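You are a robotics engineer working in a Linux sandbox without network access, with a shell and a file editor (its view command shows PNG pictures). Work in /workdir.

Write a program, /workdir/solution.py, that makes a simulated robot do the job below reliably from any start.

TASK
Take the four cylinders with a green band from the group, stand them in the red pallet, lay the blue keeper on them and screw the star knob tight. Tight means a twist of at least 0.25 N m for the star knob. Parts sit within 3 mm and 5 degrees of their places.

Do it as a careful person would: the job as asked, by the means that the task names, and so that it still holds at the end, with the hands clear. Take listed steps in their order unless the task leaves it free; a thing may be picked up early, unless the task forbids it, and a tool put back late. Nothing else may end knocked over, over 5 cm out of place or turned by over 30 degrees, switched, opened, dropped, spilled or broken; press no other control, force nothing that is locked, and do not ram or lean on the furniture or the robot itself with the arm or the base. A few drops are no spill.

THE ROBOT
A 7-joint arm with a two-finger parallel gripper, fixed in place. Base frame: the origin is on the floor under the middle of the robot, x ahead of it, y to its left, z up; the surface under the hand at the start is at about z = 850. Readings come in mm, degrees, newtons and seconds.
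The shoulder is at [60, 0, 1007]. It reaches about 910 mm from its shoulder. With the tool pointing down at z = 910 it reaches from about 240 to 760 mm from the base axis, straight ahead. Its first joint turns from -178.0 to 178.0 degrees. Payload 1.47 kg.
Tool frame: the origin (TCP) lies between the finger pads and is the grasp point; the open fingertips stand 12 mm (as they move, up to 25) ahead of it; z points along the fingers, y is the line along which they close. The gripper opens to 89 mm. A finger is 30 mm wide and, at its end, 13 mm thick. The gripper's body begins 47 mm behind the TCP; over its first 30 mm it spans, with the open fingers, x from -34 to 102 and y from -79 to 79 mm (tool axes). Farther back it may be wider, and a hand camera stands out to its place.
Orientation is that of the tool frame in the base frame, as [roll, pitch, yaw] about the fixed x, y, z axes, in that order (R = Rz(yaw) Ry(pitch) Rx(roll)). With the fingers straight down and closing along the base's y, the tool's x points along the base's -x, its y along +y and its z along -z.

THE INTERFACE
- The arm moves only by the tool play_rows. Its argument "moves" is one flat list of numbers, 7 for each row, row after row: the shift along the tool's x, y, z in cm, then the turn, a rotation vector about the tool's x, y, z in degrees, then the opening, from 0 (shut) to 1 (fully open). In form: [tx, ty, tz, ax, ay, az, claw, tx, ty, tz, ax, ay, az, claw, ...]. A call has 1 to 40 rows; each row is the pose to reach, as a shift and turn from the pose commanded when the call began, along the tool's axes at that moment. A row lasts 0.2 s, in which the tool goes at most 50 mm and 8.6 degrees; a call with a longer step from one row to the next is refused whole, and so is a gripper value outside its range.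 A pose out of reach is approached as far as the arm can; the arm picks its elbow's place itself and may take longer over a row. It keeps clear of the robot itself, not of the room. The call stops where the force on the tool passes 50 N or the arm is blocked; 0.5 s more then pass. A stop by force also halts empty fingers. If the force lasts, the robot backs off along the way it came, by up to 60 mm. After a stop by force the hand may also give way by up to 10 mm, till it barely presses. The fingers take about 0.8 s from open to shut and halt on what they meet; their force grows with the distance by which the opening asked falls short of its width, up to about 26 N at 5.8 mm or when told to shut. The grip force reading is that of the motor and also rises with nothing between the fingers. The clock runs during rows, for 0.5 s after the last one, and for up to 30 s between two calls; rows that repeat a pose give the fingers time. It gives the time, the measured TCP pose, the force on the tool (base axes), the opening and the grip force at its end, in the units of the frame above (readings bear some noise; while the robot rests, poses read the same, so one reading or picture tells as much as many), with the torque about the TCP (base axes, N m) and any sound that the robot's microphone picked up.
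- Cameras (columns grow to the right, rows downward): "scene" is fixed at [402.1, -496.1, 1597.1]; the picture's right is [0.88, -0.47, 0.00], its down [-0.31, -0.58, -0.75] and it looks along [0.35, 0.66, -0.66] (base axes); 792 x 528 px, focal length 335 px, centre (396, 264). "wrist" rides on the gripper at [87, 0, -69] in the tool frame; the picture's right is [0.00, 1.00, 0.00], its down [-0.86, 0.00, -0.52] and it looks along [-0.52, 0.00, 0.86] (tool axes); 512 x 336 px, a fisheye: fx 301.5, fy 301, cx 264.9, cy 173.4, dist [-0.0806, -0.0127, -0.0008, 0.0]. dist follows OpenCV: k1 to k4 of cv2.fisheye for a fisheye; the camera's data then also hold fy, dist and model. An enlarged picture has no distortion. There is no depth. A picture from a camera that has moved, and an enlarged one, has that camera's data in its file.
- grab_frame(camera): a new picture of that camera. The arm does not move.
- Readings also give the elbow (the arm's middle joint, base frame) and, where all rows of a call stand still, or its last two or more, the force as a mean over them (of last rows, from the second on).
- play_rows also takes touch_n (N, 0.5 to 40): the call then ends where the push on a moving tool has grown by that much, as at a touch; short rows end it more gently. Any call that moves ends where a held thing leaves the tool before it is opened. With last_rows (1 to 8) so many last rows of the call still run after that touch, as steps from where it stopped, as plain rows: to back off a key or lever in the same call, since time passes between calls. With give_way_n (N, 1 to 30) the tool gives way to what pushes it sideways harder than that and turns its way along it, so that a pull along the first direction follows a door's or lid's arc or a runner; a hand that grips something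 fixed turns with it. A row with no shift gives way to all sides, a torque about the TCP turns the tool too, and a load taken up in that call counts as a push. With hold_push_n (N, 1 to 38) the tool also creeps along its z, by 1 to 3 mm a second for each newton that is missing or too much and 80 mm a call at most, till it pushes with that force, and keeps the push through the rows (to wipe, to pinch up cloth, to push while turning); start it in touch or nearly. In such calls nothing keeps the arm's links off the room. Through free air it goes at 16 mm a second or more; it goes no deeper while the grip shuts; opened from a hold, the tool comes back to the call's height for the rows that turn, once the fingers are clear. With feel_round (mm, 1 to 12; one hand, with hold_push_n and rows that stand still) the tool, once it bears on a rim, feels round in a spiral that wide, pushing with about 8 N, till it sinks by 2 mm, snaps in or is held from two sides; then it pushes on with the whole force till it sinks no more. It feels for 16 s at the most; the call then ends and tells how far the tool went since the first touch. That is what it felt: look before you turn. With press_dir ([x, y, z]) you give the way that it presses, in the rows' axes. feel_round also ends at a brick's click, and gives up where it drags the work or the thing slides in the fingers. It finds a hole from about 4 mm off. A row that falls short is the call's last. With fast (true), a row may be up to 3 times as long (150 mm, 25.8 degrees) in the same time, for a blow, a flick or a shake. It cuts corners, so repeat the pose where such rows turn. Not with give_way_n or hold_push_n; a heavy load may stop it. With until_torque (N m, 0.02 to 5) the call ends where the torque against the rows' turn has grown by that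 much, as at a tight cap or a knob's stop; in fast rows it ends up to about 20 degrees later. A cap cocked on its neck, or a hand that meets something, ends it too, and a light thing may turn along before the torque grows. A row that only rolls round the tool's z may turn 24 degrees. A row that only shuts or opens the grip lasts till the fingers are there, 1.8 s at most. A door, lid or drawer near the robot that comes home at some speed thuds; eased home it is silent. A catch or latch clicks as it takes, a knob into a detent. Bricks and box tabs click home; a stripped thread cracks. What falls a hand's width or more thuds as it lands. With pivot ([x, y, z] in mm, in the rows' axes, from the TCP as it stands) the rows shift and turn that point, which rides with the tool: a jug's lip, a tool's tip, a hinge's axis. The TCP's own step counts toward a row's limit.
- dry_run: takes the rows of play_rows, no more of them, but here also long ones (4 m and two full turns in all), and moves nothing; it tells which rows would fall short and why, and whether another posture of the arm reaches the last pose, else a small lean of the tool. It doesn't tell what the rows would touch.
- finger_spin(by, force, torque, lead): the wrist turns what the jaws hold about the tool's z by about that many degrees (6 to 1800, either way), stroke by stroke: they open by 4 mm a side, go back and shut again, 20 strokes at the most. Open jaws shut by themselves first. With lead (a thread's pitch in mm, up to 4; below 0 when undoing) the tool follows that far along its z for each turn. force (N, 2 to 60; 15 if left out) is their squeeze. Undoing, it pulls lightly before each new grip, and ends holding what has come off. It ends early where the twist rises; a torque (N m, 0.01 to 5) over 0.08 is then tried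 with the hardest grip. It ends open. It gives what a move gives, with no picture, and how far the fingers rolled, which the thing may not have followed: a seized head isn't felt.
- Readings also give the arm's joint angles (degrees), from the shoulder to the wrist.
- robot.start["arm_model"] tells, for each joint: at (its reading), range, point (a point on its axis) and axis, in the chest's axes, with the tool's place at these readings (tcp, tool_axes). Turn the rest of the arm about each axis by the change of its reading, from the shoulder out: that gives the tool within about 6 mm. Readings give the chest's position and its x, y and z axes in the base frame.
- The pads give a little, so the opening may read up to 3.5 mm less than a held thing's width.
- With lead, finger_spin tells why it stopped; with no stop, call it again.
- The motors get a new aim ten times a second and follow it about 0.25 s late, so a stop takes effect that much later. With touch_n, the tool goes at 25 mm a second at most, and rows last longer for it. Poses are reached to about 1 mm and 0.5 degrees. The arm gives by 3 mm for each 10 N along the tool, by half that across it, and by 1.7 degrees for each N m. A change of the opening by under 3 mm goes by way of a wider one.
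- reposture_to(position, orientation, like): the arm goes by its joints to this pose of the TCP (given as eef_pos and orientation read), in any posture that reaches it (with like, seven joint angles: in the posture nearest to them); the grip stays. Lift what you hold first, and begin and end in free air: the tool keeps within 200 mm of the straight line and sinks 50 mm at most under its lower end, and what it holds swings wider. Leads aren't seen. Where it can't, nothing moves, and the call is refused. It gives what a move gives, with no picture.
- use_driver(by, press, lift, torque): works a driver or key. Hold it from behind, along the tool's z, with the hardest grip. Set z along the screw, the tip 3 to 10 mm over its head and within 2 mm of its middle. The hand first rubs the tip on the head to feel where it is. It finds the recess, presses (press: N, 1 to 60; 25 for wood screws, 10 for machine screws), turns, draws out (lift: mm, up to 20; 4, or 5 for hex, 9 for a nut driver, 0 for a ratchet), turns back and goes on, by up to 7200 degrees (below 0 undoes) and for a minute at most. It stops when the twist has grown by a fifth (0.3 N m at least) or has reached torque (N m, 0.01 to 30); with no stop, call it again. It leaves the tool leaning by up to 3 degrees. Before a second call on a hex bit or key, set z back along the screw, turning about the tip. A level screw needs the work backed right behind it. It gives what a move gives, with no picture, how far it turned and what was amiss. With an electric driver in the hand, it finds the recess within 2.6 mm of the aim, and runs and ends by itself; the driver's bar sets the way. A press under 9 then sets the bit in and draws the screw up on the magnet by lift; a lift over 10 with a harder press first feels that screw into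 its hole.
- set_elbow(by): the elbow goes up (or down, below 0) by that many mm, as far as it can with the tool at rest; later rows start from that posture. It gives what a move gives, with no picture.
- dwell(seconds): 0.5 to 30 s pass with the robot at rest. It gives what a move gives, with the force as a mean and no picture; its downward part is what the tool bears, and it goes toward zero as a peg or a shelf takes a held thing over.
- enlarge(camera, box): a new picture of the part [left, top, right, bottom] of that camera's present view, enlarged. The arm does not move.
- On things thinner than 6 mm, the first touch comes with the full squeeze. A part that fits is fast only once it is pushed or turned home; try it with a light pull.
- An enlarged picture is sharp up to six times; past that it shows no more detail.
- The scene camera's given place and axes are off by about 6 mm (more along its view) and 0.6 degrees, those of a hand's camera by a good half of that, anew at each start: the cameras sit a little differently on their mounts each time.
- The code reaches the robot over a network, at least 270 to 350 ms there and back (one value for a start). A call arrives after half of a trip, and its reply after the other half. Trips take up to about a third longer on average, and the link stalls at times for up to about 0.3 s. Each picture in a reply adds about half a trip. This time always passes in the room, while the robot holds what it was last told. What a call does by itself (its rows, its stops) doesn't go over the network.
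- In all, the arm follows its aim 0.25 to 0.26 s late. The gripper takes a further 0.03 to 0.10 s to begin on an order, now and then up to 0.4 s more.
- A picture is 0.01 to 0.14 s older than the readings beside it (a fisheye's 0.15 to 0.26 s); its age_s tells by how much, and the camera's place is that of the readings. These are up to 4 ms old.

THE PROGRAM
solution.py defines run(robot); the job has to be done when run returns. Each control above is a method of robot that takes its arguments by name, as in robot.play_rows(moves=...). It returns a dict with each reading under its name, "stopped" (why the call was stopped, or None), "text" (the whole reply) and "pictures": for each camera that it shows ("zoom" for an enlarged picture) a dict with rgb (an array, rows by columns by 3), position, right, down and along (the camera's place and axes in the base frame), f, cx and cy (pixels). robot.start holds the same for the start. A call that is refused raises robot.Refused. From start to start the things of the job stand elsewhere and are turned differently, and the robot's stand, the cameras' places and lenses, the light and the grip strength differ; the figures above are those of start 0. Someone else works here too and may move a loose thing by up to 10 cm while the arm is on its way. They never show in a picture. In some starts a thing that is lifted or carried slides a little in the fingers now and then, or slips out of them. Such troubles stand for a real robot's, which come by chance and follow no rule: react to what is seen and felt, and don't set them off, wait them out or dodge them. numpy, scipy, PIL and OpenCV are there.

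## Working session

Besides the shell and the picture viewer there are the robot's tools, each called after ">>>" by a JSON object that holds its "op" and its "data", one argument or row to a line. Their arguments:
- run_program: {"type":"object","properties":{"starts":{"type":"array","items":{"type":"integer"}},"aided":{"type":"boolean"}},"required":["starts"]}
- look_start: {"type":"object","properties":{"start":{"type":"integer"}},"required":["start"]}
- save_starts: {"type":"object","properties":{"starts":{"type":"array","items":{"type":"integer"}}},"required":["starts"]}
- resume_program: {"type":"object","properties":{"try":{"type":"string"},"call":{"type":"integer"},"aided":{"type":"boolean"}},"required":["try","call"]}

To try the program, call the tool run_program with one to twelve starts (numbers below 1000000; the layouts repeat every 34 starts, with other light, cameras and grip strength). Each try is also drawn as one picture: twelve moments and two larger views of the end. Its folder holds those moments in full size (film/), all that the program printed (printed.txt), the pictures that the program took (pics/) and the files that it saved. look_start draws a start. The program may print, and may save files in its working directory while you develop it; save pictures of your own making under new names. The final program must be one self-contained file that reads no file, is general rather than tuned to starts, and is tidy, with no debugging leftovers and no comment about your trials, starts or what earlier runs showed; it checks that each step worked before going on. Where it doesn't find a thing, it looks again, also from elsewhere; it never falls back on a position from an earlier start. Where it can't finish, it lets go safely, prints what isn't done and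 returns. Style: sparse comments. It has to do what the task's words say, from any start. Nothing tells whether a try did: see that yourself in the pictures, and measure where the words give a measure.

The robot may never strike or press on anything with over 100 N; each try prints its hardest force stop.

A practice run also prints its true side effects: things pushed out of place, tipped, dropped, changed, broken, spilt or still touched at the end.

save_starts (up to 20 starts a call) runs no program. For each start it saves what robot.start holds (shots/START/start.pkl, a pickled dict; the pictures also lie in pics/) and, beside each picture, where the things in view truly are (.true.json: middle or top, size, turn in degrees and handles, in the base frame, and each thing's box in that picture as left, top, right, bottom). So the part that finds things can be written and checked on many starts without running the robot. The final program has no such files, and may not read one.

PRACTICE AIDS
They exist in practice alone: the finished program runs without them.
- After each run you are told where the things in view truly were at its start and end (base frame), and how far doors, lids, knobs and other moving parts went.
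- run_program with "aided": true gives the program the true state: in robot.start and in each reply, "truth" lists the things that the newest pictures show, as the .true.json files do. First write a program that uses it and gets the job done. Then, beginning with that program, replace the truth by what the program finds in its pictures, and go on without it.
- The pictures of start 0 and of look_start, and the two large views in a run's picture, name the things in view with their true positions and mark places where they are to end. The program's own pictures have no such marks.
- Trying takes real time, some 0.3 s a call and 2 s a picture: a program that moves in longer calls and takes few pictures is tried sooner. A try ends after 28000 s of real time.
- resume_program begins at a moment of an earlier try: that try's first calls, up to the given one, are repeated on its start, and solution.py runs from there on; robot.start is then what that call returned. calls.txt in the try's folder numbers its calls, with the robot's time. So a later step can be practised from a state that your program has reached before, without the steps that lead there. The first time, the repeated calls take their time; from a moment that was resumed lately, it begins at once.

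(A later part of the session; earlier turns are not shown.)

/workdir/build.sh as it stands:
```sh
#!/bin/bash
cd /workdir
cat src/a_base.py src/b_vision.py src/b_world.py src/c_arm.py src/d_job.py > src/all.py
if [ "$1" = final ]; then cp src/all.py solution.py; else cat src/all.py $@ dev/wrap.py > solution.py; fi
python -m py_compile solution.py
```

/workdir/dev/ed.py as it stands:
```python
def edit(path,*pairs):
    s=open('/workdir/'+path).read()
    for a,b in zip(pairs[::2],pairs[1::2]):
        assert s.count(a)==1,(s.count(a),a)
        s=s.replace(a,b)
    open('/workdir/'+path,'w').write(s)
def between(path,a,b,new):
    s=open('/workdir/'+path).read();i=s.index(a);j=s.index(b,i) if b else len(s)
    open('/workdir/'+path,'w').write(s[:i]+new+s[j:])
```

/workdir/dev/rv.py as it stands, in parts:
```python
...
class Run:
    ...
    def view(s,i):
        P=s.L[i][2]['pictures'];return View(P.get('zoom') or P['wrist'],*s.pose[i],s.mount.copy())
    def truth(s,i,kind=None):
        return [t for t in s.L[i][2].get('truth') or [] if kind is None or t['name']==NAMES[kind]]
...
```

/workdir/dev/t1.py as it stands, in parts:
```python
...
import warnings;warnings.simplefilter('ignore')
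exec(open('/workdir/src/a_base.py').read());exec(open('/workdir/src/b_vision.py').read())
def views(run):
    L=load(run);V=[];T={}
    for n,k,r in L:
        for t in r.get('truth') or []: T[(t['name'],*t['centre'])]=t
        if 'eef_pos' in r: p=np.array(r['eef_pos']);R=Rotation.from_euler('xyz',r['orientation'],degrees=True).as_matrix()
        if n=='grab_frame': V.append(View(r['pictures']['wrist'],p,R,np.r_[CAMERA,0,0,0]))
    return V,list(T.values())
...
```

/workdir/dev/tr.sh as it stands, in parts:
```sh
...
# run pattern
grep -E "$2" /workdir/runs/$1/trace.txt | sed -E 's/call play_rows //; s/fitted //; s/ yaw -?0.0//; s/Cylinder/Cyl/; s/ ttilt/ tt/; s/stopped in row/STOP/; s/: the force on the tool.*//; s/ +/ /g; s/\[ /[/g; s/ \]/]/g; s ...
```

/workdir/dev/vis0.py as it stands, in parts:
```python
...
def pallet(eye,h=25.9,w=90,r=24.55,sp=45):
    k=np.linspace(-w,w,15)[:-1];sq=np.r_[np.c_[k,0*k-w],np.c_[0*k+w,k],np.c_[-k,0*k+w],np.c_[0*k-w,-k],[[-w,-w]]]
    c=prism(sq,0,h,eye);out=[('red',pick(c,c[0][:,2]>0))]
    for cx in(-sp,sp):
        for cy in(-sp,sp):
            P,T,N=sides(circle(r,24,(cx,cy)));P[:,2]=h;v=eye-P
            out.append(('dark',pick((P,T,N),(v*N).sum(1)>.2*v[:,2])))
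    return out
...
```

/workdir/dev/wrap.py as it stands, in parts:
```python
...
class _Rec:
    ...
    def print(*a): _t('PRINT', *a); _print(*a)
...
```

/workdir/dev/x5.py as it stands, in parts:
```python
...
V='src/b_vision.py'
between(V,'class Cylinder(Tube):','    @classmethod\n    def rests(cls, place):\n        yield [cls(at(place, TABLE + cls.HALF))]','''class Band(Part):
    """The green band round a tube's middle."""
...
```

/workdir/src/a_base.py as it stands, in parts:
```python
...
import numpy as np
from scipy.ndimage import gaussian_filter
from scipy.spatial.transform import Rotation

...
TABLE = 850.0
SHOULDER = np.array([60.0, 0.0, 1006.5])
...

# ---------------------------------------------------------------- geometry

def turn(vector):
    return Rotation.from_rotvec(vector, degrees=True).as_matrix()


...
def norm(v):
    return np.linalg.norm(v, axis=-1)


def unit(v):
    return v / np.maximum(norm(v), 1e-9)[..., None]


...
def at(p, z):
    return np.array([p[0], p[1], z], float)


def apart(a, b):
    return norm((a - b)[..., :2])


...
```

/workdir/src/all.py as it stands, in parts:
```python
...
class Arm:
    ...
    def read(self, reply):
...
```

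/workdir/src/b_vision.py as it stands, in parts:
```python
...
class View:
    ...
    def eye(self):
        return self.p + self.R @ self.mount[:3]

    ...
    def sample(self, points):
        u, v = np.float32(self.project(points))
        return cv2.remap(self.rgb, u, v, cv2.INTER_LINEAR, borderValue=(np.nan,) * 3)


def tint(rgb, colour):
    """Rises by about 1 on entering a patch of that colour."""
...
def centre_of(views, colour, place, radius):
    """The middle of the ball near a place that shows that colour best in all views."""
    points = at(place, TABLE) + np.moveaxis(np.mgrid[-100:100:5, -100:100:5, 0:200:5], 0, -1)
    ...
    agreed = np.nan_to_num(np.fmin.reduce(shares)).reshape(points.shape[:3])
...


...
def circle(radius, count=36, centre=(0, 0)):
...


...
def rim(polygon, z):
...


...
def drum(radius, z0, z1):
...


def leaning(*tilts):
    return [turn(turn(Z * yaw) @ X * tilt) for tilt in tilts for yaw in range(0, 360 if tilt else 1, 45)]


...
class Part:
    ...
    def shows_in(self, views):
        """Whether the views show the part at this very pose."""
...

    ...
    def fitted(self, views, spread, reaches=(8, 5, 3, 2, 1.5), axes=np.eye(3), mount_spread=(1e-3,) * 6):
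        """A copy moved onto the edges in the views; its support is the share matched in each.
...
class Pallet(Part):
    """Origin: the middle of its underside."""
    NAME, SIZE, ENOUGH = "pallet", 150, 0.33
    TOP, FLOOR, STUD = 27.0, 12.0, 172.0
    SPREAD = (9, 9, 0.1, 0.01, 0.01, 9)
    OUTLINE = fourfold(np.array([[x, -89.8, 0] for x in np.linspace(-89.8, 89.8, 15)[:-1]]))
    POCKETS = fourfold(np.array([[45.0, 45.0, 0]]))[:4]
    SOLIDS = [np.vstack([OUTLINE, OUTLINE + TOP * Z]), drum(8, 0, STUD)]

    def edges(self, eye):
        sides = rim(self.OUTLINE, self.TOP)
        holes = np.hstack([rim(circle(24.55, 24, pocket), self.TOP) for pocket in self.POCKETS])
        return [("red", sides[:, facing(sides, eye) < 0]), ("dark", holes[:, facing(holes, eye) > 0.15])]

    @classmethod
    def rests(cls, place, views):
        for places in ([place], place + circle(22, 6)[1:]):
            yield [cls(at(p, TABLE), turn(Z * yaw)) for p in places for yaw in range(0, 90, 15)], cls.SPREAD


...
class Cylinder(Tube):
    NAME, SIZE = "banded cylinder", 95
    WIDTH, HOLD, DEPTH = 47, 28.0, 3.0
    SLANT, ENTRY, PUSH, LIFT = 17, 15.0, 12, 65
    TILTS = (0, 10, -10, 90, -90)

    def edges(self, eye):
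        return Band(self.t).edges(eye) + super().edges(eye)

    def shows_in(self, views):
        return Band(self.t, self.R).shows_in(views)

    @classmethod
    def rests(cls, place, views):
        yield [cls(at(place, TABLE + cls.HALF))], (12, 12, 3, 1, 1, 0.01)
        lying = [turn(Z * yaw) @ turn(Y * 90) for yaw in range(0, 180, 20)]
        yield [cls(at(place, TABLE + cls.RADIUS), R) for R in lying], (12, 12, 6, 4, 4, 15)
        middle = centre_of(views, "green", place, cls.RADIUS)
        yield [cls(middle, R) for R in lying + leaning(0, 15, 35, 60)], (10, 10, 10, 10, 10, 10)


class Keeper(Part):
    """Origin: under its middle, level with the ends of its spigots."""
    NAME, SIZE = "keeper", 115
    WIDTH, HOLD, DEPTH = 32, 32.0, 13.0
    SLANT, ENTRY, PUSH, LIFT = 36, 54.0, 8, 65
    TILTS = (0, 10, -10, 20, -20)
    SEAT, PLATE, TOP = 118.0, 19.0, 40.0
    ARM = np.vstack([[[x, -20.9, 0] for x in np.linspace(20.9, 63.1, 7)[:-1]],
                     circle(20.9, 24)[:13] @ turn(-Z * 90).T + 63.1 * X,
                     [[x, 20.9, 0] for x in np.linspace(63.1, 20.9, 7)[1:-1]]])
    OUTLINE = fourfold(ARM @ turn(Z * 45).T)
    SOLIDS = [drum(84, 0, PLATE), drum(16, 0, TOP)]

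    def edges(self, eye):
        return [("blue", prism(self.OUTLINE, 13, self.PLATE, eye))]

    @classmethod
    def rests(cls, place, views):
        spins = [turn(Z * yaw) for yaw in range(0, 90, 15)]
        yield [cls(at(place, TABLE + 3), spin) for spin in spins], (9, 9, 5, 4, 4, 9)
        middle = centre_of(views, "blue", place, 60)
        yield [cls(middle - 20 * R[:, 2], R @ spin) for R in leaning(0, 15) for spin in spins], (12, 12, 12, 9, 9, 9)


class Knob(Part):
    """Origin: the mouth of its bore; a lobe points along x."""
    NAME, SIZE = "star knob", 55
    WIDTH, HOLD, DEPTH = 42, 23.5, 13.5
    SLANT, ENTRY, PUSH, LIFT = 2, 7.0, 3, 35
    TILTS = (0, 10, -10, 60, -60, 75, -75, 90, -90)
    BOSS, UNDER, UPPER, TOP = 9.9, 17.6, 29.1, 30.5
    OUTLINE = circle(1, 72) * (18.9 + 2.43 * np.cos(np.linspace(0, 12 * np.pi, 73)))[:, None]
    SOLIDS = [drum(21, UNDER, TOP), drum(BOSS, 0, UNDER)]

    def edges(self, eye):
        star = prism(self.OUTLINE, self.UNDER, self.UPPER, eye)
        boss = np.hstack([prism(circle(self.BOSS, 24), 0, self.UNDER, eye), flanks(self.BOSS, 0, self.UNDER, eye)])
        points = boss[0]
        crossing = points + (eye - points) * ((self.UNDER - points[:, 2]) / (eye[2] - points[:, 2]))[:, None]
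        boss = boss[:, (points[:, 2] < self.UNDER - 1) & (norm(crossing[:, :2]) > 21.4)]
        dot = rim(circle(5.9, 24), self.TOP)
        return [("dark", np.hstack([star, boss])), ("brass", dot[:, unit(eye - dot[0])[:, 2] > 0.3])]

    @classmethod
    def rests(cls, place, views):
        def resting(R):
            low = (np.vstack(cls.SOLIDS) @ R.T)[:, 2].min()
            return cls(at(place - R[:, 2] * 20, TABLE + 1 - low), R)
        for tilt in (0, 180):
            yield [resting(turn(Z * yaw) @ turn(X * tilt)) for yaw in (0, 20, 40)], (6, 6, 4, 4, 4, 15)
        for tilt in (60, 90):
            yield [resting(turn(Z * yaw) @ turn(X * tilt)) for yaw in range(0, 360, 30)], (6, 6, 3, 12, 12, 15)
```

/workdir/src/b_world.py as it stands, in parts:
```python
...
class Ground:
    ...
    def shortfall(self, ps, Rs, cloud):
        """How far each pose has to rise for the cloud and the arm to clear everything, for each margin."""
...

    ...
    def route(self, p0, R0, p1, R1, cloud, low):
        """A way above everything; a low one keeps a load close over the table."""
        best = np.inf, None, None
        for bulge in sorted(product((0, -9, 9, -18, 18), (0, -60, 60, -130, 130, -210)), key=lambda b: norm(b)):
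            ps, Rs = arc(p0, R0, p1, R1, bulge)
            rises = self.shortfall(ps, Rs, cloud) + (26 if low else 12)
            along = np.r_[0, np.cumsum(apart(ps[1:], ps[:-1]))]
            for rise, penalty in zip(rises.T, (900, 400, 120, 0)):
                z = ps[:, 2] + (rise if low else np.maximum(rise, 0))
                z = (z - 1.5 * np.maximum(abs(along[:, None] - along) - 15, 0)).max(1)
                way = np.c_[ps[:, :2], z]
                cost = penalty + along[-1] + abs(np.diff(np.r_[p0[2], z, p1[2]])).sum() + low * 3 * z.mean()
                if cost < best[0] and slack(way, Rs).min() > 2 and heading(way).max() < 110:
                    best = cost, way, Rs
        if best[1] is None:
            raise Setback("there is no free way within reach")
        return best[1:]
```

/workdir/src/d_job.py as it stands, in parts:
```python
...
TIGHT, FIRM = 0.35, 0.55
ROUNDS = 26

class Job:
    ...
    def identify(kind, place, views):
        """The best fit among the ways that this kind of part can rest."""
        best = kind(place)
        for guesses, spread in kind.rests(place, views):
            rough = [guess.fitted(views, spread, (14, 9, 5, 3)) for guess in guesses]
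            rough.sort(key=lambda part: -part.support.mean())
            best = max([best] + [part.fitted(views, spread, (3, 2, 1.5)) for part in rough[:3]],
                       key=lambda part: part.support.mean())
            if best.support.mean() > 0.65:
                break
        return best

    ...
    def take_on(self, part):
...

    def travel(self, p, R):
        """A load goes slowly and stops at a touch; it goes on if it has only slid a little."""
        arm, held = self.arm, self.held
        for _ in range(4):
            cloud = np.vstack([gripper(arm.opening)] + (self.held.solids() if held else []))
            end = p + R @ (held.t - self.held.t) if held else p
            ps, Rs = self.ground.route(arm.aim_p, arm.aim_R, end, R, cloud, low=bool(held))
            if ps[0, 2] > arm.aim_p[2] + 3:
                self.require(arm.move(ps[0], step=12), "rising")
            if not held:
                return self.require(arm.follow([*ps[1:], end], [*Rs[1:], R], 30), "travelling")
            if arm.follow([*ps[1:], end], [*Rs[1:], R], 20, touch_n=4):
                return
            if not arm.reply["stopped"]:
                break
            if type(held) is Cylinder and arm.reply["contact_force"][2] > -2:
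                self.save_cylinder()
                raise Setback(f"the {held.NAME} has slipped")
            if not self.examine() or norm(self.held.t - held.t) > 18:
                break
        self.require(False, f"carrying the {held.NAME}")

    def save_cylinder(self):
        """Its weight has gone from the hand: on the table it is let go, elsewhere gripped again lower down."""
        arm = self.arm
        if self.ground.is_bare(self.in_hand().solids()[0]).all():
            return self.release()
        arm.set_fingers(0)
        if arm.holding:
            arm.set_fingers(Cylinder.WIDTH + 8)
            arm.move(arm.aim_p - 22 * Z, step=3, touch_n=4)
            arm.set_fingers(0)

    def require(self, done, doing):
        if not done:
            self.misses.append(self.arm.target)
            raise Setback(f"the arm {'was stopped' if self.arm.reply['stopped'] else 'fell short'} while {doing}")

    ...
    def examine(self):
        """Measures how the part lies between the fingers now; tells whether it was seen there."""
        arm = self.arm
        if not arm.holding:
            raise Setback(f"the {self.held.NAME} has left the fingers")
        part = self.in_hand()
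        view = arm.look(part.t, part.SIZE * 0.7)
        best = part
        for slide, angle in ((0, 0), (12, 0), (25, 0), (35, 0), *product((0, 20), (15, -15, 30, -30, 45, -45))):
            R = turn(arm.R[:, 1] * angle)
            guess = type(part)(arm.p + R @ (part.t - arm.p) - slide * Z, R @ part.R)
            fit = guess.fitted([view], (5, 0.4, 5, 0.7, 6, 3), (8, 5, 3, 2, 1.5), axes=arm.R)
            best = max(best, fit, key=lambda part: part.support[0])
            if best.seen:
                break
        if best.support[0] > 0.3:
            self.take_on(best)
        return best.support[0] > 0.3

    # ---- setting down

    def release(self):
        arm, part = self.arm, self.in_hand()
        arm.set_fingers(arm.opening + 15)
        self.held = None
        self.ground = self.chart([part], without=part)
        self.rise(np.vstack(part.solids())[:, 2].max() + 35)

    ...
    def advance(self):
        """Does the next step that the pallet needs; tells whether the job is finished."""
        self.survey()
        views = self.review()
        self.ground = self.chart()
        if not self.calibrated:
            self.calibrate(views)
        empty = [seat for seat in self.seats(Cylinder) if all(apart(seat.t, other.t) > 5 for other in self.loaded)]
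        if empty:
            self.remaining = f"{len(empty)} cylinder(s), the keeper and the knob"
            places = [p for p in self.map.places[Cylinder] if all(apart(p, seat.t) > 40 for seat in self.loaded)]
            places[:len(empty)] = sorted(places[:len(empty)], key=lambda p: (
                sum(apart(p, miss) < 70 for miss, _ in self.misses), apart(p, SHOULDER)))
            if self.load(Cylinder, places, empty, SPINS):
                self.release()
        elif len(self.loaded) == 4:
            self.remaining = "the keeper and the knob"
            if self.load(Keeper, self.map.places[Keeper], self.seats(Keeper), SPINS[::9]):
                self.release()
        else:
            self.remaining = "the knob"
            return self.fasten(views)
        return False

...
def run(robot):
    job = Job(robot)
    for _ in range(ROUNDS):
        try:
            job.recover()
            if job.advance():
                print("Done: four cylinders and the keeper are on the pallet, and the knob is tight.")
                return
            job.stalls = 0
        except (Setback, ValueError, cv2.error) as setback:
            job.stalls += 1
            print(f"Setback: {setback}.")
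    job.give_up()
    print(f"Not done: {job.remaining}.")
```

View /workdir/pics/k_a.png

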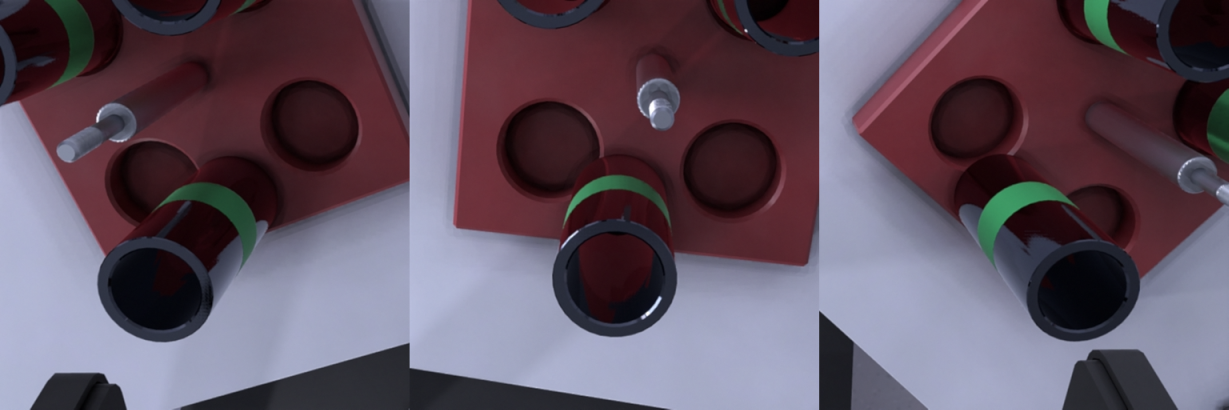

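```bash
cd /workdir/dev && cat > e1.py <<'E'
from ed import *
between('src/d_job.py','    def save_cylinder(','    def require(','')
edit('src/d_job.py','self.save_cylinder()','self.release()',
'''                sum(apart(p, miss) < 70 for miss, _ in self.misses), apart(p, SHOULDER)))''',
'''                apart(p, self.pallet.t) > 120, sum(apart(p, miss) < 70 for miss, _ in self.misses),
                apart(p, SHOULDER)))''')
edit('src/b_vision.py','''        yield [cls(middle, R) for R in lying + leaning(0, 15, 35, 60)], (10, 10, 10, 10, 10, 10)
''','''        yield [cls(at(middle + p, TABLE + Pallet.FACE + cls.HALF)) for p in circle(16, 6)], (12, 12, 3, 1, 1, 0.01)
        yield [cls(middle - 12 * Z, R) for R in lying + leaning(25, 60)], (10, 10, 10, 10, 10, 10)
''','TOP, FLOOR, STUD = 27.0, 12.0, 172.0','FLOOR, EDGE, FACE, STUD = 12.0, 27.0, 30.0, 172.0',
'OUTLINE + TOP * Z]), drum(8','OUTLINE + FACE * Z]), drum(8','rim(self.OUTLINE, self.TOP)','rim(self.OUTLINE, self.EDGE)','pocket), self.TOP)','pocket), self.EDGE)',
'17, 15.0, 12, 65','17, 17.0, 12, 63')
edit('src/b_world.py','''            rises = self.shortfall(ps, Rs, cloud) + (26 if low else 12)
''','''            rises = self.shortfall(ps, Rs, cloud) + 12
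            if low:
                rises = np.maximum(rises, (TABLE + 26 - ps[:, 2] - (Rs[:, 2] @ cloud.T).min(1))[:, None])
''')
E
python e1.py; cd ..; ./build.sh; cd dev; cat > t11.py <<'E'
from rv import *
import sys
for n in sys.argv[1:]:
    r=Run(n)
    for m in list(re.finditer(r'#(\d+) identify Cylinder \[(.*?)\]',r.trace)):
        k=int(m.group(1));vs=[r.view(i) for i in (k-4,k-2,k)]
        # the place looked at: where the middles of the views meet
        A=np.zeros((3,3));b=np.zeros(3)
        for v in vs:
            c=v.picture;h,w=c['rgb'].shape[:2];d=unit(np.array(c['along'])+np.array(c['right'])*(w/2-c['cx'])/c['f']+np.array(c['down'])*(h/2-c['cy'])/c['f']);P=np.eye(3)-np.outer(d,d);A+=P;b+=P@v.eye
        place=np.linalg.solve(A,b)
        T=[t for i in (k-4,k-2,k) for t in r.truth(i,Cylinder) if apart(np.array(t['centre']),place)<70 and t['centre'][2] not in (921,909)]
        if not T or T[0]['centre'][2]==873: continue
        t0=time.time();p=Job.identify(Cylinder,at(place,895),vs)
        print(n,k,place.round(),T[0]['centre'],T[0]['tilt'],'mid',centre_of(vs,'green',place,23.5)-T[0]['centre'],'fit',(p.t-T[0]['centre']).round(1),p.support.round(2),p.shows_in(vs),round(time.time()-t0,1))
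E
python t11.py 032_start4 032_start0 032_start7 032_start9 2>&1 | grep -v Warn
```

```text
032_start4 365 [209. 238. 917.] [214.0, 229.0, 939.0] 0 mid [79.91 79.08 21.  ] fit [53.4 99.5  0.6] [0.83 0.03 0.  ] True 1.6
032_start4 413 [214. 236. 910.] [214.0, 229.0, 939.0] 0 mid [-49.53  57.4  101.  ] fit [ -6.6   0.  -18.4] [0.58 0.31 0.09] False 2.4
032_start4 534 [223. 217. 917.] [222.0, 209.0, 939.0] 0 mid [ 86.17  77.64 -24.  ] fit [100.6  70.9  -5.6] [0.07 0.13 0.83] True 2.3
032_start4 586 [226. 210. 916.] [223.0, 206.0, 939.0] 0 mid [ 92.93  74.26 -39.  ] fit [94.2 75.5 -0.9] [0.   0.   0.87] True 2.5
032_start4 613 [229. 210. 918.] [223.0, 206.0, 939.0] 0 mid [ 95.51  73.69 -44.  ] fit [94.9 75.1 -0.6] [0.07 0.   0.9 ] True 1.9
032_start4 640 [226. 211. 921.] [223.0, 206.0, 939.0] 0 mid [ 92.56  70.4  -34.  ] fit [93.7 74.  -1.1] [0.1 0.  0.8] True 1.6
032_start4 667 [222. 210. 919.] [223.0, 206.0, 939.0] 0 mid [ 89.15  73.82 -29.  ] fit [96.9 74.4 -0.5] [0.03 0.03 0.7 ] True 1.6
032_start4 694 [227. 208. 917.] [223.0, 206.0, 939.0] 0 mid [ 69.15 -33.19  96.  ] fit [  2.   -5.4 -18.1] [0.12 0.29 0.52] False 1.6
032_start4 721 [219. 212. 917.] [223.0, 206.0, 939.0] 0 mid [ 85.98  76.01 -24.  ] fit [-10.9  -0.  -26.3] [0.6  0.18 0.06] True 1.6
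032_start4 748 [219. 210. 925.] [223.0, 206.0, 939.0] 0 mid [ 65.77 -40.75  86.  ] fit [ -8.5   5.9 -18.6] [0.56 0.06 0.06] True 1.7
032_start4 775 [221. 212. 915.] [223.0, 206.0, 939.0] 0 mid [ 88.09  71.45 -29.  ] fit [ -8.8   1.  -25.4] [0.53 0.18 0.05] False 1.6
032_start4 802 [229. 210. 917.] [223.0, 206.0, 939.0] 0 mid [ 96.12  73.68 -39.  ] fit [ -5.9   0.2 -17.4] [0.57 0.58 0.03] False 1.5
032_start4 829 [223. 210. 917.] [223.0, 206.0, 939.0] 0 mid [-40.46  93.66  31.  ] fit [-23.7  65.8  -8.5] [0.05 0.19 0.67] False 1.7
032_start4 856 [221. 204. 921.] [223.0, 206.0, 939.0] 0 mid [-41.79  87.88  26.  ] fit [-21.4  63.7  -9.6] [0.17 0.57 0.6 ] False 1.5
032_start4 883 [228. 210. 918.] [223.0, 206.0, 939.0] 0 mid [ 95.12  74.41 -39.  ] fit [ -3.3   0.5 -13.7] [0.63 0.61 0.08] False 1.5
032_start4 910 [226. 205. 924.] [223.0, 206.0, 939.0] 0 mid [ 92.85  73.85 -34.  ] fit [94.  74.2 -1.4] [0.03 0.   0.87] True 1.5
032_start4 937 [222. 211. 915.] [223.0, 206.0, 939.0] 0 mid [ 69.13 -30.2   96.  ] fit [-0.2  0.4 -2.6] [0.75 0.76 0.79] True 0.1
032_start4 964 [225. 211. 921.] [223.0, 206.0, 939.0] 0 mid [-47.5   54.51  91.  ] fit [-23.3  63.2 -18.7] [0.73 0.73 0.64] True 0.8
032_start4 991 [221. 210. 920.] [223.0, 206.0, 939.0] 0 mid [ 68.44 -40.87  91.  ] fit [ -1.7  -5.2 -25.8] [0.05 0.57 0.05] False 1.6
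032_start7 216 [364. 313. 929.] [371.0, 313.0, 883.0] 80 mid [-6.82 -0.16 17.  ] fit [-1.3  0.1 -0.7] [0.78 0.81 0.79] True 0.4
```

```bash
cd /workdir/dev && cat > e1.py <<'E'
from ed import *
between('src/b_vision.py','def centre_of(','# An edge is','''def centre_of(views, colour, place, radius):
    """The middle of the ball near a place that shows that colour best in all views."""
    points = at(place, TABLE) + np.moveaxis(np.mgrid[-80:80:4, -80:80:4, 0:160:4], 0, -1)
    shares = [np.nan_to_num(tint(view.sample(points.reshape(40, -1, 3)), colour)) for view in views]
    agreed = np.prod([gaussian_filter(share.reshape(40, 40, 40), radius / 8) + 0.03 for share in shares], axis=0)
    return points.reshape(-1, 3)[agreed.argmax()]


''')
E
python e1.py; cd ..; ./build.sh; cd dev; python t11.py 032_start4 032_start0 032_start7 032_start9 2>&1 | grep -v Warn | cut -c1-170
```

```text
032_start4 365 [209. 238. 917.] [214.0, 229.0, 939.0] 0 mid [ -1.09   5.08 -49.  ] fit [-1.6  1.1 -0.6] [0.76 0.69 0.81] True 0.8
032_start4 413 [214. 236. 910.] [214.0, 229.0, 939.0] 0 mid [  0.47   3.4  -53.  ] fit [-0.5  0.4 -0.8] [0.76 0.75 0.81] True 0.8
032_start4 534 [223. 217. 917.] [222.0, 209.0, 939.0] 0 mid [  1.17   3.64 -53.  ] fit [-0.2  0.8  0. ] [0.77 0.74 0.78] True 0.8
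032_start4 586 [226. 210. 916.] [223.0, 206.0, 939.0] 0 mid [-21.07  80.26 -61.  ] fit [-23.7  63.1 -18.5] [0.82 0.64 0.59] True 0.7
032_start4 613 [229. 210. 918.] [223.0, 206.0, 939.0] 0 mid [-22.49  79.69 -65.  ] fit [-23.3  63.  -18.5] [0.82 0.72 0.56] True 0.7
032_start4 640 [226. 211. 921.] [223.0, 206.0, 939.0] 0 mid [-17.44  81.4  -57.  ] fit [-23.4  62.6 -17.8] [0.8  0.58 0.62] True 0.7
032_start4 667 [222. 210. 919.] [223.0, 206.0, 939.0] 0 mid [-20.85  79.82 -65.  ] fit [-22.5  62.3 -17.6] [0.82 0.53 0.6 ] True 0.7
032_start4 694 [227. 208. 917.] [223.0, 206.0, 939.0] 0 mid [  0.15   1.81 -45.  ] fit [ 0.3  0.7 -0.7] [0.7  0.75 0.71] True 0.8
032_start4 721 [219. 212. 917.] [223.0, 206.0, 939.0] 0 mid [  3.98   2.01 -45.  ] fit [ 0.  -0.3 -0. ] [0.74 0.73 0.66] True 0.8
032_start4 748 [219. 210. 925.] [223.0, 206.0, 939.0] 0 mid [ -0.23   4.25 -41.  ] fit [-0.3  0.9 -1. ] [0.62 0.78 0.68] True 0.8
032_start4 775 [221. 212. 915.] [223.0, 206.0, 939.0] 0 mid [  6.09   2.45 -45.  ] fit [-0.1  0.2 -0.8] [0.74 0.75 0.63] True 0.8
032_start4 802 [229. 210. 917.] [223.0, 206.0, 939.0] 0 mid [-21.88  79.68 -65.  ] fit [-23.5  63.  -18.8] [0.88 0.82 0.64] True 0.8
032_start4 829 [223. 210. 917.] [223.0, 206.0, 939.0] 0 mid [-20.46  79.66 -61.  ] fit [-23.3  62.9 -18.9] [0.75 0.77 0.57] True 0.7
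032_start4 856 [221. 204. 921.] [223.0, 206.0, 939.0] 0 mid [  2.21   1.88 -53.  ] fit [ 0.4 -0.1  0.1] [0.74 0.73 0.75] True 0.8
032_start4 883 [228. 210. 918.] [223.0, 206.0, 939.0] 0 mid [-18.88  80.41 -61.  ] fit [-22.5  63.6 -19. ] [0.83 0.65 0.63] True 0.7
032_start4 910 [226. 205. 924.] [223.0, 206.0, 939.0] 0 mid [ -1.15   2.85 -41.  ] fit [-0.1  0.3 -0.4] [0.71 0.76 0.57] True 0.8
032_start4 937 [222. 211. 915.] [223.0, 206.0, 939.0] 0 mid [ -0.87   4.8  -49.  ] fit [-0.2  0.4 -2.6] [0.75 0.76 0.79] True 0.1
032_start4 964 [225. 211. 921.] [223.0, 206.0, 939.0] 0 mid [-21.5   80.51 -57.  ] fit [-23.3  63.2 -18.7] [0.73 0.73 0.64] True 0.8
032_start4 991 [221. 210. 920.] [223.0, 206.0, 939.0] 0 mid [ -1.56   4.13 -37.  ] fit [-0.4  0.6 -0.8] [0.59 0.74 0.54] True 1.6
032_start7 216 [364. 313. 929.] [371.0, 313.0, 883.0] 80 mid [-6.82 -0.16 15.  ] fit [-1.3  0.1 -0.7] [0.78 0.81 0.79] True 0.4
```

```bash
cd /workdir/dev && cat > e1.py <<'E'
from ed import *
between('src/b_vision.py','def centre_of(','# An edge is','')
edit('src/a_base.py','from scipy.ndimage import gaussian_filter\n','')
edit('src/d_job.py','kind.rests(place, views):','kind.rests(place):')
s=open('/workdir/src/b_vision.py').read().replace('def rests(cls, place, views):','def rests(cls, place):');open('/workdir/src/b_vision.py','w').write(s)
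between('src/b_vision.py','        middle = centre_of(views, "green"','\n\nclass Keeper','''        face = at(place, TABLE + Pallet.FACE)
        yield [cls(face + p + cls.HALF * Z) for p in circle(14, 6)], (12, 12, 3, 1, 1, 0.01)
        yield [cls(face + (cls.RADIUS + 35 * R[2, 2]) * Z, R) for R in lying + leaning(25)], (12,) * 6
        yield [cls(face + 15 * Z, R) for R in leaning(70)], (12,) * 6
''')
between('src/b_vision.py','        middle = centre_of(views, "blue"','\n\nclass Knob','''        yield [cls(at(place, TABLE + 12), R @ spin) for R in leaning(12) for spin in spins[::2]], (12,) * 6
''')
between('src/b_vision.py','def leaning(','# -------','''def leaning(tilt):
    return [turn(turn(Z * yaw) @ X * tilt) for yaw in range(0, 360, 45)]


''')
E
python e1.py; cd ..; ./build.sh; cd dev; sed -i "s/,'mid',centre_of(vs,'green',place,23.5)-T\[0\]\['centre'\]//" t11.py; python t11.py 032_start4 032_start7 2>&1 | grep -v Warn | cut -c12-170 | awk 'NR%2==0'
sed -i "/save_cylinder/d; s/KINDS = ('Cylinder',); .*/KINDS = ('Keeper', 'Knob')/" k5.py; cd ..; ./build.sh dev/k5.py
```

```text
413 [214. 236. 910.] [214.0, 229.0, 939.0] 0 fit [-0.5  0.4 -0.8] [0.76 0.75 0.81] True 1.0
586 [226. 210. 916.] [223.0, 206.0, 939.0] 0 fit [-0.6  0.5 -0.4] [0.74 0.71 0.64] True 1.0
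640 [226. 211. 921.] [223.0, 206.0, 939.0] 0 fit [-0.4  0.2 -0.1] [0.75 0.71 0.56] True 1.0
694 [227. 208. 917.] [223.0, 206.0, 939.0] 0 fit [ 0.3  0.7 -0.7] [0.7  0.75 0.71] True 1.0
748 [219. 210. 925.] [223.0, 206.0, 939.0] 0 fit [-0.3  0.9 -1. ] [0.62 0.78 0.67] True 1.0
802 [229. 210. 917.] [223.0, 206.0, 939.0] 0 fit [-0.4  0.3 -1. ] [0.75 0.72 0.58] True 1.0
856 [221. 204. 921.] [223.0, 206.0, 939.0] 0 fit [ 0.4 -0.1  0.1] [0.74 0.71 0.75] True 1.0
910 [226. 205. 924.] [223.0, 206.0, 939.0] 0 fit [-0.1  0.3 -0.4] [0.71 0.76 0.57] True 1.0
964 [225. 211. 921.] [223.0, 206.0, 939.0] 0 fit [-0.1  0.7 -0.5] [0.62 0.78 0.57] True 1.8
216 [364. 313. 929.] [371.0, 313.0, 883.0] 80 fit [-1.3  0.1 -0.7] [0.78 0.81 0.79] True 0.6
```

>>> {"op": "run_program", "data": {
  "starts": [2,5,8,10,11,14],
  "aided": true
}}

```text
start 2: the program ran to its end; ended at 1168 s after 494 calls; force stops 0; side effects: none; picture: runs/033_start2/film.png
truly, at the start (base frame, mm): transfer pallet middle [133.0, 344.0, 936.0], turned 76.0 degrees; banded cylinder middle [337.0, 660.0, 909.0], turned 108.0 degrees; banded cylinder middle [401.0, 495.0, 909.0], turned -24.0 degrees; banded cylinder middle [332.0, 283.0, 909.0], turned 34.0 degrees; banded cylinder middle [408.0, 361.0, 909.0], turned 69.0 degrees; keeper cross middle [551.0, -24.0, 872.0], turned -145.0 degrees; star knob middle [354.0, 168.0, 865.0], turned 48.0 degrees; black cylinder middle [525.0, 408.0, 909.0], turned 66.0 degrees; black cylinder middle [599.0, 407.0, 909.0], turned 103.0 degrees; black cylinder middle [523.0, 481.0, 909.0], turned 29.0 degrees; keeper tray middle [550.0, 120.0, 857.0], turned -62.0 degrees; black cylinder middle [596.0, 482.0, 909.0], turned 140.0 degrees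; black cylinder middle [520.0, 554.0, 909.0], turned -8.0 degrees
truly, at the end (base frame, mm): transfer pallet middle [133.0, 344.0, 936.0], turned 76.0 degrees; banded cylinder middle [78.0, 311.0, 921.0], turned 108.0 degrees; banded cylinder middle [188.0, 376.0, 921.0], turned -73.0 degrees; banded cylinder middle [165.0, 290.0, 921.0], turned -127.0 degrees; banded cylinder middle [101.0, 399.0, 921.0], turned 99.0 degrees; keeper cross middle [134.0, 344.0, 988.0], turned -104.0 degrees; star knob middle [133.0, 344.0, 1023.0], turned -130.0 degrees
Setback: the banded cylinder is no longer where it was.
slipped at [319. 225. 973.] [([321.0, 227.0, 870.0], 0)]
Setback: experiment.
slipped at [ 166.  333. 1082.] [([265.0, 245.0, 866.0], 60)]
Setback: experiment.
Done: four cylinders and the keeper are on the pallet, and the knob is tight.

start 5: the program ran to its end; ended at 2118 s after 1066 calls; force stops 0; side effects: none; picture: runs/033_start5/film.png
truly, at the start (base frame, mm): transfer pallet middle [260.0, 256.0, 936.0], turned 151.0 degrees; banded cylinder middle [330.0, 563.0, 909.0], turned -174.0 degrees; banded cylinder middle [481.0, 322.0, 909.0], turned -24.0 degrees; banded cylinder middle [433.0, 578.0, 909.0], turned 148.0 degrees; banded cylinder middle [325.0, 453.0, 909.0], turned 18.0 degrees; keeper cross middle [497.0, 0.0, 873.0], turned 55.0 degrees; star knob middle [718.0, 163.0, 865.0], turned -125.0 degrees; keeper tray middle [552.0, 67.0, 857.0], turned -39.0 degrees
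truly, at the end (base frame, mm): transfer pallet middle [260.0, 256.0, 936.0], turned 151.0 degrees; banded cylinder middle [199.0, 239.0, 921.0], turned 7.0 degrees; banded cylinder middle [242.0, 317.0, 921.0], turned 16.0 degrees; banded cylinder middle [278.0, 194.0, 921.0], turned 157.0 degrees; banded cylinder middle [320.0, 274.0, 921.0], turned -42.0 degrees; keeper cross middle [389.0, 212.0, 872.0], turned 58.0 degrees; star knob middle [718.0, 163.0, 865.0], turned -125.0 degrees; black cylinder middle [560.0, 372.0, 909.0], turned 66.0 degrees; keeper tray middle [555.0, 64.0, 857.0], turned -38.0 degrees; black cylinder middle [559.0, 446.0, 909.0], turned 29.0 degrees; black cylinder middle [634.0, 372.0, 909.0], turned 103.0 degrees; black cylinder middle [631.0, 447.0, 909.0], turned 140.0 degrees; black cylinder middle [555.0, 519.0, 909.0], turned -8.0 degrees
slipped at [ 277.  253. 1090.] [([406.0, 194.0, 899.0], 141)]
Setback: experiment.
Setback: the fingers closed beside the keeper.
Setback: the fingers closed beside the keeper.
Setback: the fingers closed beside the keeper.
Setback: the fingers closed beside the keeper.
Setback: the fingers closed beside the keeper.
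Setback: the fingers closed beside the keeper.
Setback: the fingers closed beside the keeper.
Setback: the fingers closed beside the keeper.
Setback: the fingers closed beside the keeper.
Setback: the fingers closed beside the keeper.
Setback: the fingers closed beside the keeper.
Setback: the fingers closed beside the keeper.
Setback: the fingers closed beside the keeper.
Setback: the fingers closed beside the keeper.
Setback: the fingers closed beside the keeper.
Setback: the fingers closed beside the keeper.
Setback: the fingers closed beside the keeper.
Setback: the fingers closed beside the keeper.
Setback: the fingers closed beside the keeper.
Setback: the fingers closed beside the keeper.
Setback: the fingers closed beside the keeper.
Not done: the keeper and the knob.

start 8: the program ran to its end; ended at 1653 s after 873 calls; force stops 0; side effects: none; picture: runs/033_start8/film.png
truly, at the start (base frame, mm): transfer pallet middle [299.0, 201.0, 936.0], turned 67.0 degrees; banded cylinder middle [269.0, 483.0, 909.0], turned 21.0 degrees; banded cylinder middle [342.0, 424.0, 909.0], turned -49.0 degrees; banded cylinder middle [449.0, 336.0, 909.0], turned -77.0 degrees; banded cylinder middle [454.0, 536.0, 909.0], turned 7.0 degrees; keeper cross middle [501.0, 60.0, 874.0], turned -33.0 degrees; star knob middle [643.0, 92.0, 865.0], turned 68.0 degrees; black cylinder middle [560.0, 372.0, 909.0], turned 66.0 degrees; black cylinder middle [559.0, 446.0, 909.0], turned 29.0 degrees; black cylinder middle [555.0, 519.0, 909.0], turned -8.0 degrees; black cylinder middle [634.0, 372.0, 909.0], turned 103.0 degrees; black cylinder middle [631.0, 447.0, 909.0], turned 140.0 degrees; black cylinder middle [554.0, 595.0, 909.0],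 turned -45.0 degrees; keeper tray middle [530.0, 41.0, 857.0], turned -33.0 degrees
truly, at the end (base frame, mm): transfer pallet middle [276.0, 289.0, 936.0], turned 68.0 degrees; banded cylinder middle [301.0, 231.0, 921.0], turned -149.0 degrees; banded cylinder middle [251.0, 347.0, 921.0], turned 82.0 degrees; banded cylinder middle [334.0, 314.0, 921.0], turned -96.0 degrees; banded cylinder middle [217.0, 265.0, 921.0], turned -93.0 degrees; keeper cross middle [276.0, 290.0, 988.0], turned -22.0 degrees; star knob middle [393.0, 204.0, 866.0], turned 1.0 degrees; black cylinder middle [560.0, 372.0, 909.0], turned 66.0 degrees
Setback: the views of the pallet do not agree.
slipped at [ 407.  102. 1036.] [([397.0, 109.0, 873.0], 3)]
Setback: experiment.
slipped at [ 321.  287. 1071.] [([393.0, 204.0, 866.0], 60)]
Setback: experiment.
Setback: the star knob cannot be gripped where it is.
Setback: the star knob cannot be gripped where it is.
Setback: the star knob cannot be gripped where it is.
Setback: the star knob cannot be gripped where it is.
Setback: the star knob cannot be gripped where it is.
Setback: the star knob cannot be gripped where it is.
Setback: the star knob cannot be gripped where it is.
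Setback: the star knob cannot be gripped where it is.
Setback: the star knob cannot be gripped where it is.
Setback: the star knob cannot be gripped where it is.
Setback: the star knob cannot be gripped where it is.
Setback: the star knob cannot be gripped where it is.
Setback: the star knob cannot be gripped where it is.
Setback: the star knob cannot be gripped where it is.
Setback: the star knob cannot be gripped where it is.
Setback: the star knob cannot be gripped where it is.
Setback: the star knob cannot be gripped where it is.
Setback: the star knob cannot be gripped where it is.
Not done: the knob.

start 10: the program ran to its end; ended at 2133 s after 1197 calls; force stops 0; side effects: none; picture: runs/033_start10/film.png
truly, at the start (base frame, mm): transfer pallet middle [211.0, 271.0, 936.0], turned 24.0 degrees; banded cylinder middle [417.0, 525.0, 909.0], turned -156.0 degrees; banded cylinder middle [461.0, 323.0, 909.0], turned 25.0 degrees; banded cylinder middle [324.0, 570.0, 909.0], turned -120.0 degrees; banded cylinder middle [399.0, 394.0, 909.0], turned -111.0 degrees; keeper cross middle [569.0, -18.0, 872.0], turned -141.0 degrees; star knob middle [648.0, 145.0, 869.0], turned 0.0 degrees; black cylinder middle [525.0, 408.0, 909.0], turned 66.0 degrees; black cylinder middle [523.0, 481.0, 909.0], turned 29.0 degrees; black cylinder middle [520.0, 554.0, 909.0], turned -8.0 degrees
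truly, at the end (base frame, mm): transfer pallet middle [211.0, 271.0, 936.0], turned 24.0 degrees; banded cylinder middle [188.0, 211.0, 921.0], turned 174.0 degrees; banded cylinder middle [234.0, 330.0, 921.0], turned -5.0 degrees; banded cylinder middle [152.0, 294.0, 921.0], turned 20.0 degrees; banded cylinder middle [270.0, 248.0, 921.0], turned 148.0 degrees; keeper cross middle [211.0, 271.0, 988.0], turned -156.0 degrees; star knob middle [275.0, 313.0, 900.0], turned 50.0 degrees
slipped at [ 213.  272. 1091.] [([211.0, 271.0, 988.0], 0)]
Setback: experiment.
slipped at [ 233.  279. 1080.] [([275.0, 313.0, 900.0], 90)]
Setback: experiment.
Setback: the star knob was not found.
Setback: the star knob was not found.
Setback: the star knob was not found.
Setback: the star knob was not found.
Setback: the star knob was not found.
Setback: the star knob was not found.
Setback: the star knob was not found.
Setback: the star knob was not found.
Setback: the star knob was not found.
Setback: the star knob was not found.
Setback: the star knob was not found.
Setback: the star knob was not found.
Setback: the star knob was not found.
Setback: the star knob was not found.
Setback: the star knob was not found.
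Setback: the star knob was not found.
Setback: the star knob was not found.
Setback: the star knob was not found.
Setback: the star knob was not found.
Setback: the star knob was not found.
Not done: the knob.

start 11: the program ran to its end; ended at 1592 s after 732 calls; force stops 0; side effects: none; picture: runs/033_start11/film.png
truly, at the start (base frame, mm): transfer pallet middle [286.0, 281.0, 936.0], turned -57.0 degrees; banded cylinder middle [294.0, 567.0, 909.0], turned 48.0 degrees; banded cylinder middle [254.0, 480.0, 909.0], turned -144.0 degrees; banded cylinder middle [396.0, 411.0, 909.0], turned -94.0 degrees; banded cylinder middle [450.0, 344.0, 909.0], turned 150.0 degrees; keeper cross middle [381.0, 46.0, 872.0], turned -79.0 degrees; star knob middle [617.0, 317.0, 865.0], turned -45.0 degrees; keeper tray middle [504.0, 105.0, 857.0], turned -42.0 degrees; black cylinder middle [525.0, 408.0, 909.0], turned 66.0 degrees
truly, at the end (base frame, mm): transfer pallet middle [286.0, 281.0, 936.0], turned -57.0 degrees; banded cylinder middle [272.0, 220.0, 921.0], turned -154.0 degrees; banded cylinder middle [299.0, 343.0, 921.0], turned -164.0 degrees; banded cylinder middle [225.0, 295.0, 921.0], turned 56.0 degrees; banded cylinder middle [347.0, 268.0, 921.0], turned 50.0 degrees; keeper cross middle [286.0, 281.0, 988.0], turned -58.0 degrees; star knob middle [286.0, 281.0, 1023.0], turned 174.0 degrees
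slipped at [ 334.  231. 1089.] []
Setback: experiment.
Setback: the star knob is no longer where it was.
slipped at [ 390.  287. 1048.] [([445.0, 320.0, 865.0], 180)]
Setback: experiment.
Setback: the star knob was not found.
Setback: the star knob was not found.
Setback: there is no free spot for the star knob.
Setback: there is no free spot for the star knob.
Setback: there is no free spot for the star knob.
Setback: there is no free spot for the star knob.
Setback: there is no free spot for the star knob.
Setback: there is no free spot for the star knob.
Done: four cylinders and the keeper are on the pallet, and the knob is tight.

start 14: the program ran to its end; ended at 2205 s after 1197 calls; force stops 0; side effects: none; picture: runs/033_start14/film.png
truly, at the start (base frame, mm): transfer pallet middle [427.0, 135.0, 936.0], turned -15.0 degrees; banded cylinder middle [657.0, -26.0, 909.0], turned 44.0 degrees; banded cylinder middle [628.0, 80.0, 909.0], turned 75.0 degrees; banded cylinder middle [710.0, 149.0, 909.0], turned 127.0 degrees; banded cylinder middle [623.0, 175.0, 909.0], turned -164.0 degrees; keeper cross middle [628.0, -155.0, 873.0], turned -70.0 degrees; star knob middle [434.0, -417.0, 865.0], turned 48.0 degrees; keeper tray middle [548.0, -230.0, 857.0], turned -90.0 degrees; black cylinder middle [760.0, -33.0, 909.0], turned 21.0 degrees
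truly, at the end (base frame, mm): transfer pallet middle [427.0, 135.0, 936.0], turned -15.0 degrees; banded cylinder middle [395.0, 190.0, 921.0], turned 144.0 degrees; banded cylinder middle [480.0, 167.0, 921.0], turned 24.0 degrees; banded cylinder middle [371.0, 103.0, 921.0], turned -93.0 degrees; banded cylinder middle [458.0, 81.0, 921.0], turned 106.0 degrees; keeper cross middle [426.0, 136.0, 988.0], turned -15.0 degrees; star knob middle [458.0, 88.0, 1006.0], turned -149.0 degrees
slipped at [ 563.   15. 1048.] [([562.0, 12.0, 878.0], 9)]
Setback: experiment.
slipped at [ 438.  115. 1084.] [([458.0, 88.0, 1006.0], 90)]
Setback: experiment.
Setback: the star knob was not found.
Setback: the star knob was not found.
Setback: the star knob was not found.
Setback: the star knob was not found.
Setback: the star knob was not found.
Setback: the star knob was not found.
Setback: the star knob was not found.
Setback: the star knob was not found.
Setback: the star knob was not found.
Setback: the star knob was not found.
Setback: the star knob was not found.
Setback: the star knob was not found.
Setback: the star knob was not found.
Setback: the star knob was not found.
Setback: the star knob was not found.
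Setback: the star knob was not found.
Setback: the star knob was not found.
Setback: the star knob was not found.
Setback: the star knob was not found.
Not done: the knob.
```

```bash
cd /workdir && grep -v shows_in runs/033_start11/trace.txt | awk '/slipped at \[ 390/{f=1} f' | grep -v finger_spin | head -52 | cut -c1-165 | sed -E 's/call play_rows //; s/fitted //; s/ +/ /g' | cut -c1-130
```

```text
#373 PRINT slipped at [ 390. 287. 1048.] [([445.0, 320.0, 865.0], 180)]
#373 PRINT Setback: experiment.
#397 review Pallet [286.4 281.6 850.1] tilt 0.0 sup [0.47 0.59 0.49] err [0.3 0.6 0.1] yaw -0.5 ttilt 0
#403 identify Knob [-65.1 826.2 864.8] tilt 90.6 sup [0.25 0.24 0.26] err [-521.6 496.4 -0.3] yaw -0.3 ttilt 180
#409 identify Knob [-60.6 303.1 878.5] tilt 176.9 sup [0.11 0.11 0.08] err [-505.1 -16.3 -1.6] yaw 21.1 ttilt 180
#415 identify Knob [313.6 -22.9 874.4] tilt 104.6 sup [0.4 0.17 0.11] err [-141.9 -353.2 5.6] yaw 15.2 ttilt 180
#421 identify Knob [ 31. 799.6 862.9] tilt 58.4 sup [0.24 0.3 0.3 ] err [-419.1 491.5 5.8] yaw 21.3 ttilt 180
#421 PRINT Setback: the star knob was not found.
#442 review Pallet [286.4 282.1 850.1] tilt 0.0 sup [0.46 0.71 0.51] err [0.4 1.1 0.1] yaw -0.5 ttilt 0
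#448 identify Knob [-76.4 832.2 871.4] tilt 96.7 sup [0.23 0.31 0.31] err [-530.3 500. 4.6] yaw 18.2 ttilt 180
#454 identify Knob [267.8 177.2 887.4] tilt 176.7 sup [0.22 0.33 0.21] err [-178.1 -142.7 7.2] yaw -10.6 ttilt 180
#460 identify Knob [291.9 314.9 859.1] tilt 76.4 sup [0.41 0. 0.13] err [-149.8 9.3 -2.3] yaw -29.9 ttilt 180
#466 identify Knob [380.7 125.7 882.9] tilt 177.2 sup [0.14 0.08 0.15] err [ -64.9 -194.8 2.7] yaw 5.3 ttilt 180
#466 PRINT Setback: the star knob was not found.
#487 review Pallet [286.2 281.4 850.1] tilt 0.0 sup [0.45 0.63 0.34] err [0.2 0.4 0.1] yaw -0.4 ttilt 0
#493 identify Knob [ 36. 801.6 855.9] tilt 70.4 sup [0.22 0.34 0.35] err [-419.9 490.9 -4. ] yaw -29.6 ttilt 180
#499 identify Knob [444.7 320.5 879.7] tilt 179.5 sup [0.67 1. 0.83] err [-0.2 0.5 -0.5] yaw -19.6 ttilt 180
#499 choose_grasp [450. 312. 890.] r 499 twist -82 lean 50
#502 grip Knob [444.4 321. 880.2] tilt 179.6 sup [0.99] err [-0.5 1.1 -0. ] yaw -19.0 ttilt 180
#506 t=979 p=[449.4 311.9 889.9] F=[0.3, -0.2, -0.1] T=[0.03, 0.01, -0.03] o=64.0 
#506 take_on [-0.6 0.3 14.2] axis [ 0.3 130.3 0. ] open 64.0
#509 examine Knob [443.8 320.8 904.4] tilt 179.6 sup [0.38] err [-0.3 -0.2 -0.8] yaw -22.6 ttilt 180
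#509 examine Knob [443.7 320.9 901.7] tilt 178.9 sup [0.39] err [-0.2 0.1 -3.5] yaw 8.7 ttilt 180
#509 examine Knob [445.3 318.1 877.8] tilt 178.2 sup [0.36] err [ 0.3 -3.4 -2.4] yaw 12.4 ttilt 180
#509 examine Knob [445.7 317.4 869.4] tilt 178.0 sup [0.42] err [ 0.9 -4.1 -10.8] yaw -13.3 ttilt 180
#509 examine Knob [447.6 314.3 902.5] tilt 162.6 sup [0.32] err [ 5.7 -10.7 -2. ] yaw -1.5 ttilt 180
#509 examine Knob [443.7 321.3 881.7] tilt 167.5 sup [0.36] err [-2.5 3.3 1.8] yaw -16.5 ttilt 180
#509 examine Knob [446.9 315.4 881.9] tilt 163.8 sup [0.33] err [ 3.8 -9.4 2.3] yaw -4.5 ttilt 180
#509 take_on [-30.8 -0.3 35.3] axis [ -1.7 128.3 0. ] open 19.1
#509 PRINT Setback: there is no free spot for the star knob.
#511 examine Knob [445.8 317.4 888.8] tilt 178.0 sup [0.38] err [ 1.8 -4.2 -16.4] yaw 4.4 ttilt 180
#511 examine Knob [446.2 316.7 879.3] tilt 177.3 sup [0.39] err [ 2.2 -5. -25.9] yaw 14.3 ttilt 180
#511 examine Knob [447.1 315.1 864.7] tilt 176.2 sup [0.4] err [ 3.5 -6.9 -40.5] yaw -20.1 ttilt 180
#511 examine Knob [447.2 315. 858.3] tilt 176.7 sup [0.36] err [ 3.8 -6.7 -46.9] yaw 23.4 ttilt 180
#511 examine Knob [437.4 331.7 895.1] tilt 166.2 sup [0.38] err [-8.4 13.9 -9.7] yaw 2.0 ttilt 180
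#511 examine Knob [440.2 327. 871.7] tilt 168.9 sup [0.33] err [ -5.4 8.4 -33.2] yaw 9.7 ttilt 180
#511 take_on [-52.4 -0.5 49.7] axis [ -3. 126.6 0. ] open 19.1
#511 PRINT Setback: there is no free spot for the star knob.
#513 examine Knob [447.1 315.9 886.8] tilt 176.0 sup [0.39] err [ 3.2 -6.2 -39.4] yaw 14.0 ttilt 180
#513 examine Knob [447.4 316.1 868.7] tilt 175.0 sup [0.44] err [ 4.5 -5.6 -57.4] yaw -10.8 ttilt 180
#513 examine Knob [446.9 316.8 861.7] tilt 173.4 sup [0.56] err [ 4.5 -5. -64.4] yaw 5.4 ttilt 180
#513 take_on [-70.2 -0.4 65.6] axis [ 8.4 124.4 0. ] open 19.1
#513 PRINT Setback: there is no free spot for the star knob.
#515 examine Knob [446.1 318. 880.6] tilt 171.5 sup [0.57] err [ 4.1 -4. -66.4] yaw 3.5 ttilt 180
#515 take_on [-70.2 -0.3 67.3] axis [ 10.7 122.5 0. ] open 19.1
#515 PRINT Setback: there is no free spot for the star knob.
#517 examine Knob [446.2 317.8 899.4] tilt 171.1 sup [0.6] err [ 4.2 -5.4 -67.6] yaw -3.2 ttilt 180
#517 take_on [-70.9 -0.3 67.5] axis [ 9.9 122. 0. ] open 19.1
#517 PRINT Setback: there is no free spot for the star knob.
#519 examine Knob [446.2 317.7 920.2] tilt 170.1 sup [0.56] err [ 4.3 -5.9 -65.8] yaw -15.4 ttilt 180
#519 take_on [-69.4 -0.3 68. ] axis [ 8.5 120.7 0. ] open 19.1
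#519 PRINT Setback: there is no free spot for the star knob.
```

```bash
cd /workdir/dev && cat > e1.py <<'E'
from ed import *
between('src/d_job.py','        best = part\n        for slide','    # ---- setting down','''        best, merit = None, 0.3
        for slide, angle in ((0, 0), (12, 0), (25, 0), *product((0, 20), (15, -15, 30, -30, 45, -45))):
            R = turn(arm.R[:, 1] * angle)
            guess = type(part)(arm.p + R @ (part.t - arm.p) - slide * Z, R @ part.R)
            fit = guess.fitted([view], (5, 0.4, 5, 0.7, 6, 3), (8, 5, 3, 2, 1.5), axes=arm.R)
            if fit.support[0] - norm(fit.t - part.t) / 200 > merit:
                best, merit = fit, fit.support[0] - norm(fit.t - part.t) / 200
            if merit > 0.5:
                break
        if best:
            self.take_on(best)
        return best is not None

''')
edit('src/d_job.py','ROUNDS = 26','ROUNDS, STALLS = 32, 10','''            print(f"Setback: {setback}.")
''','''            print(f"Setback: {setback}.")
            if job.stalls == STALLS:
                break
''')
E
python e1.py; cd ..; ./build.sh
```

```text
(no output)
```

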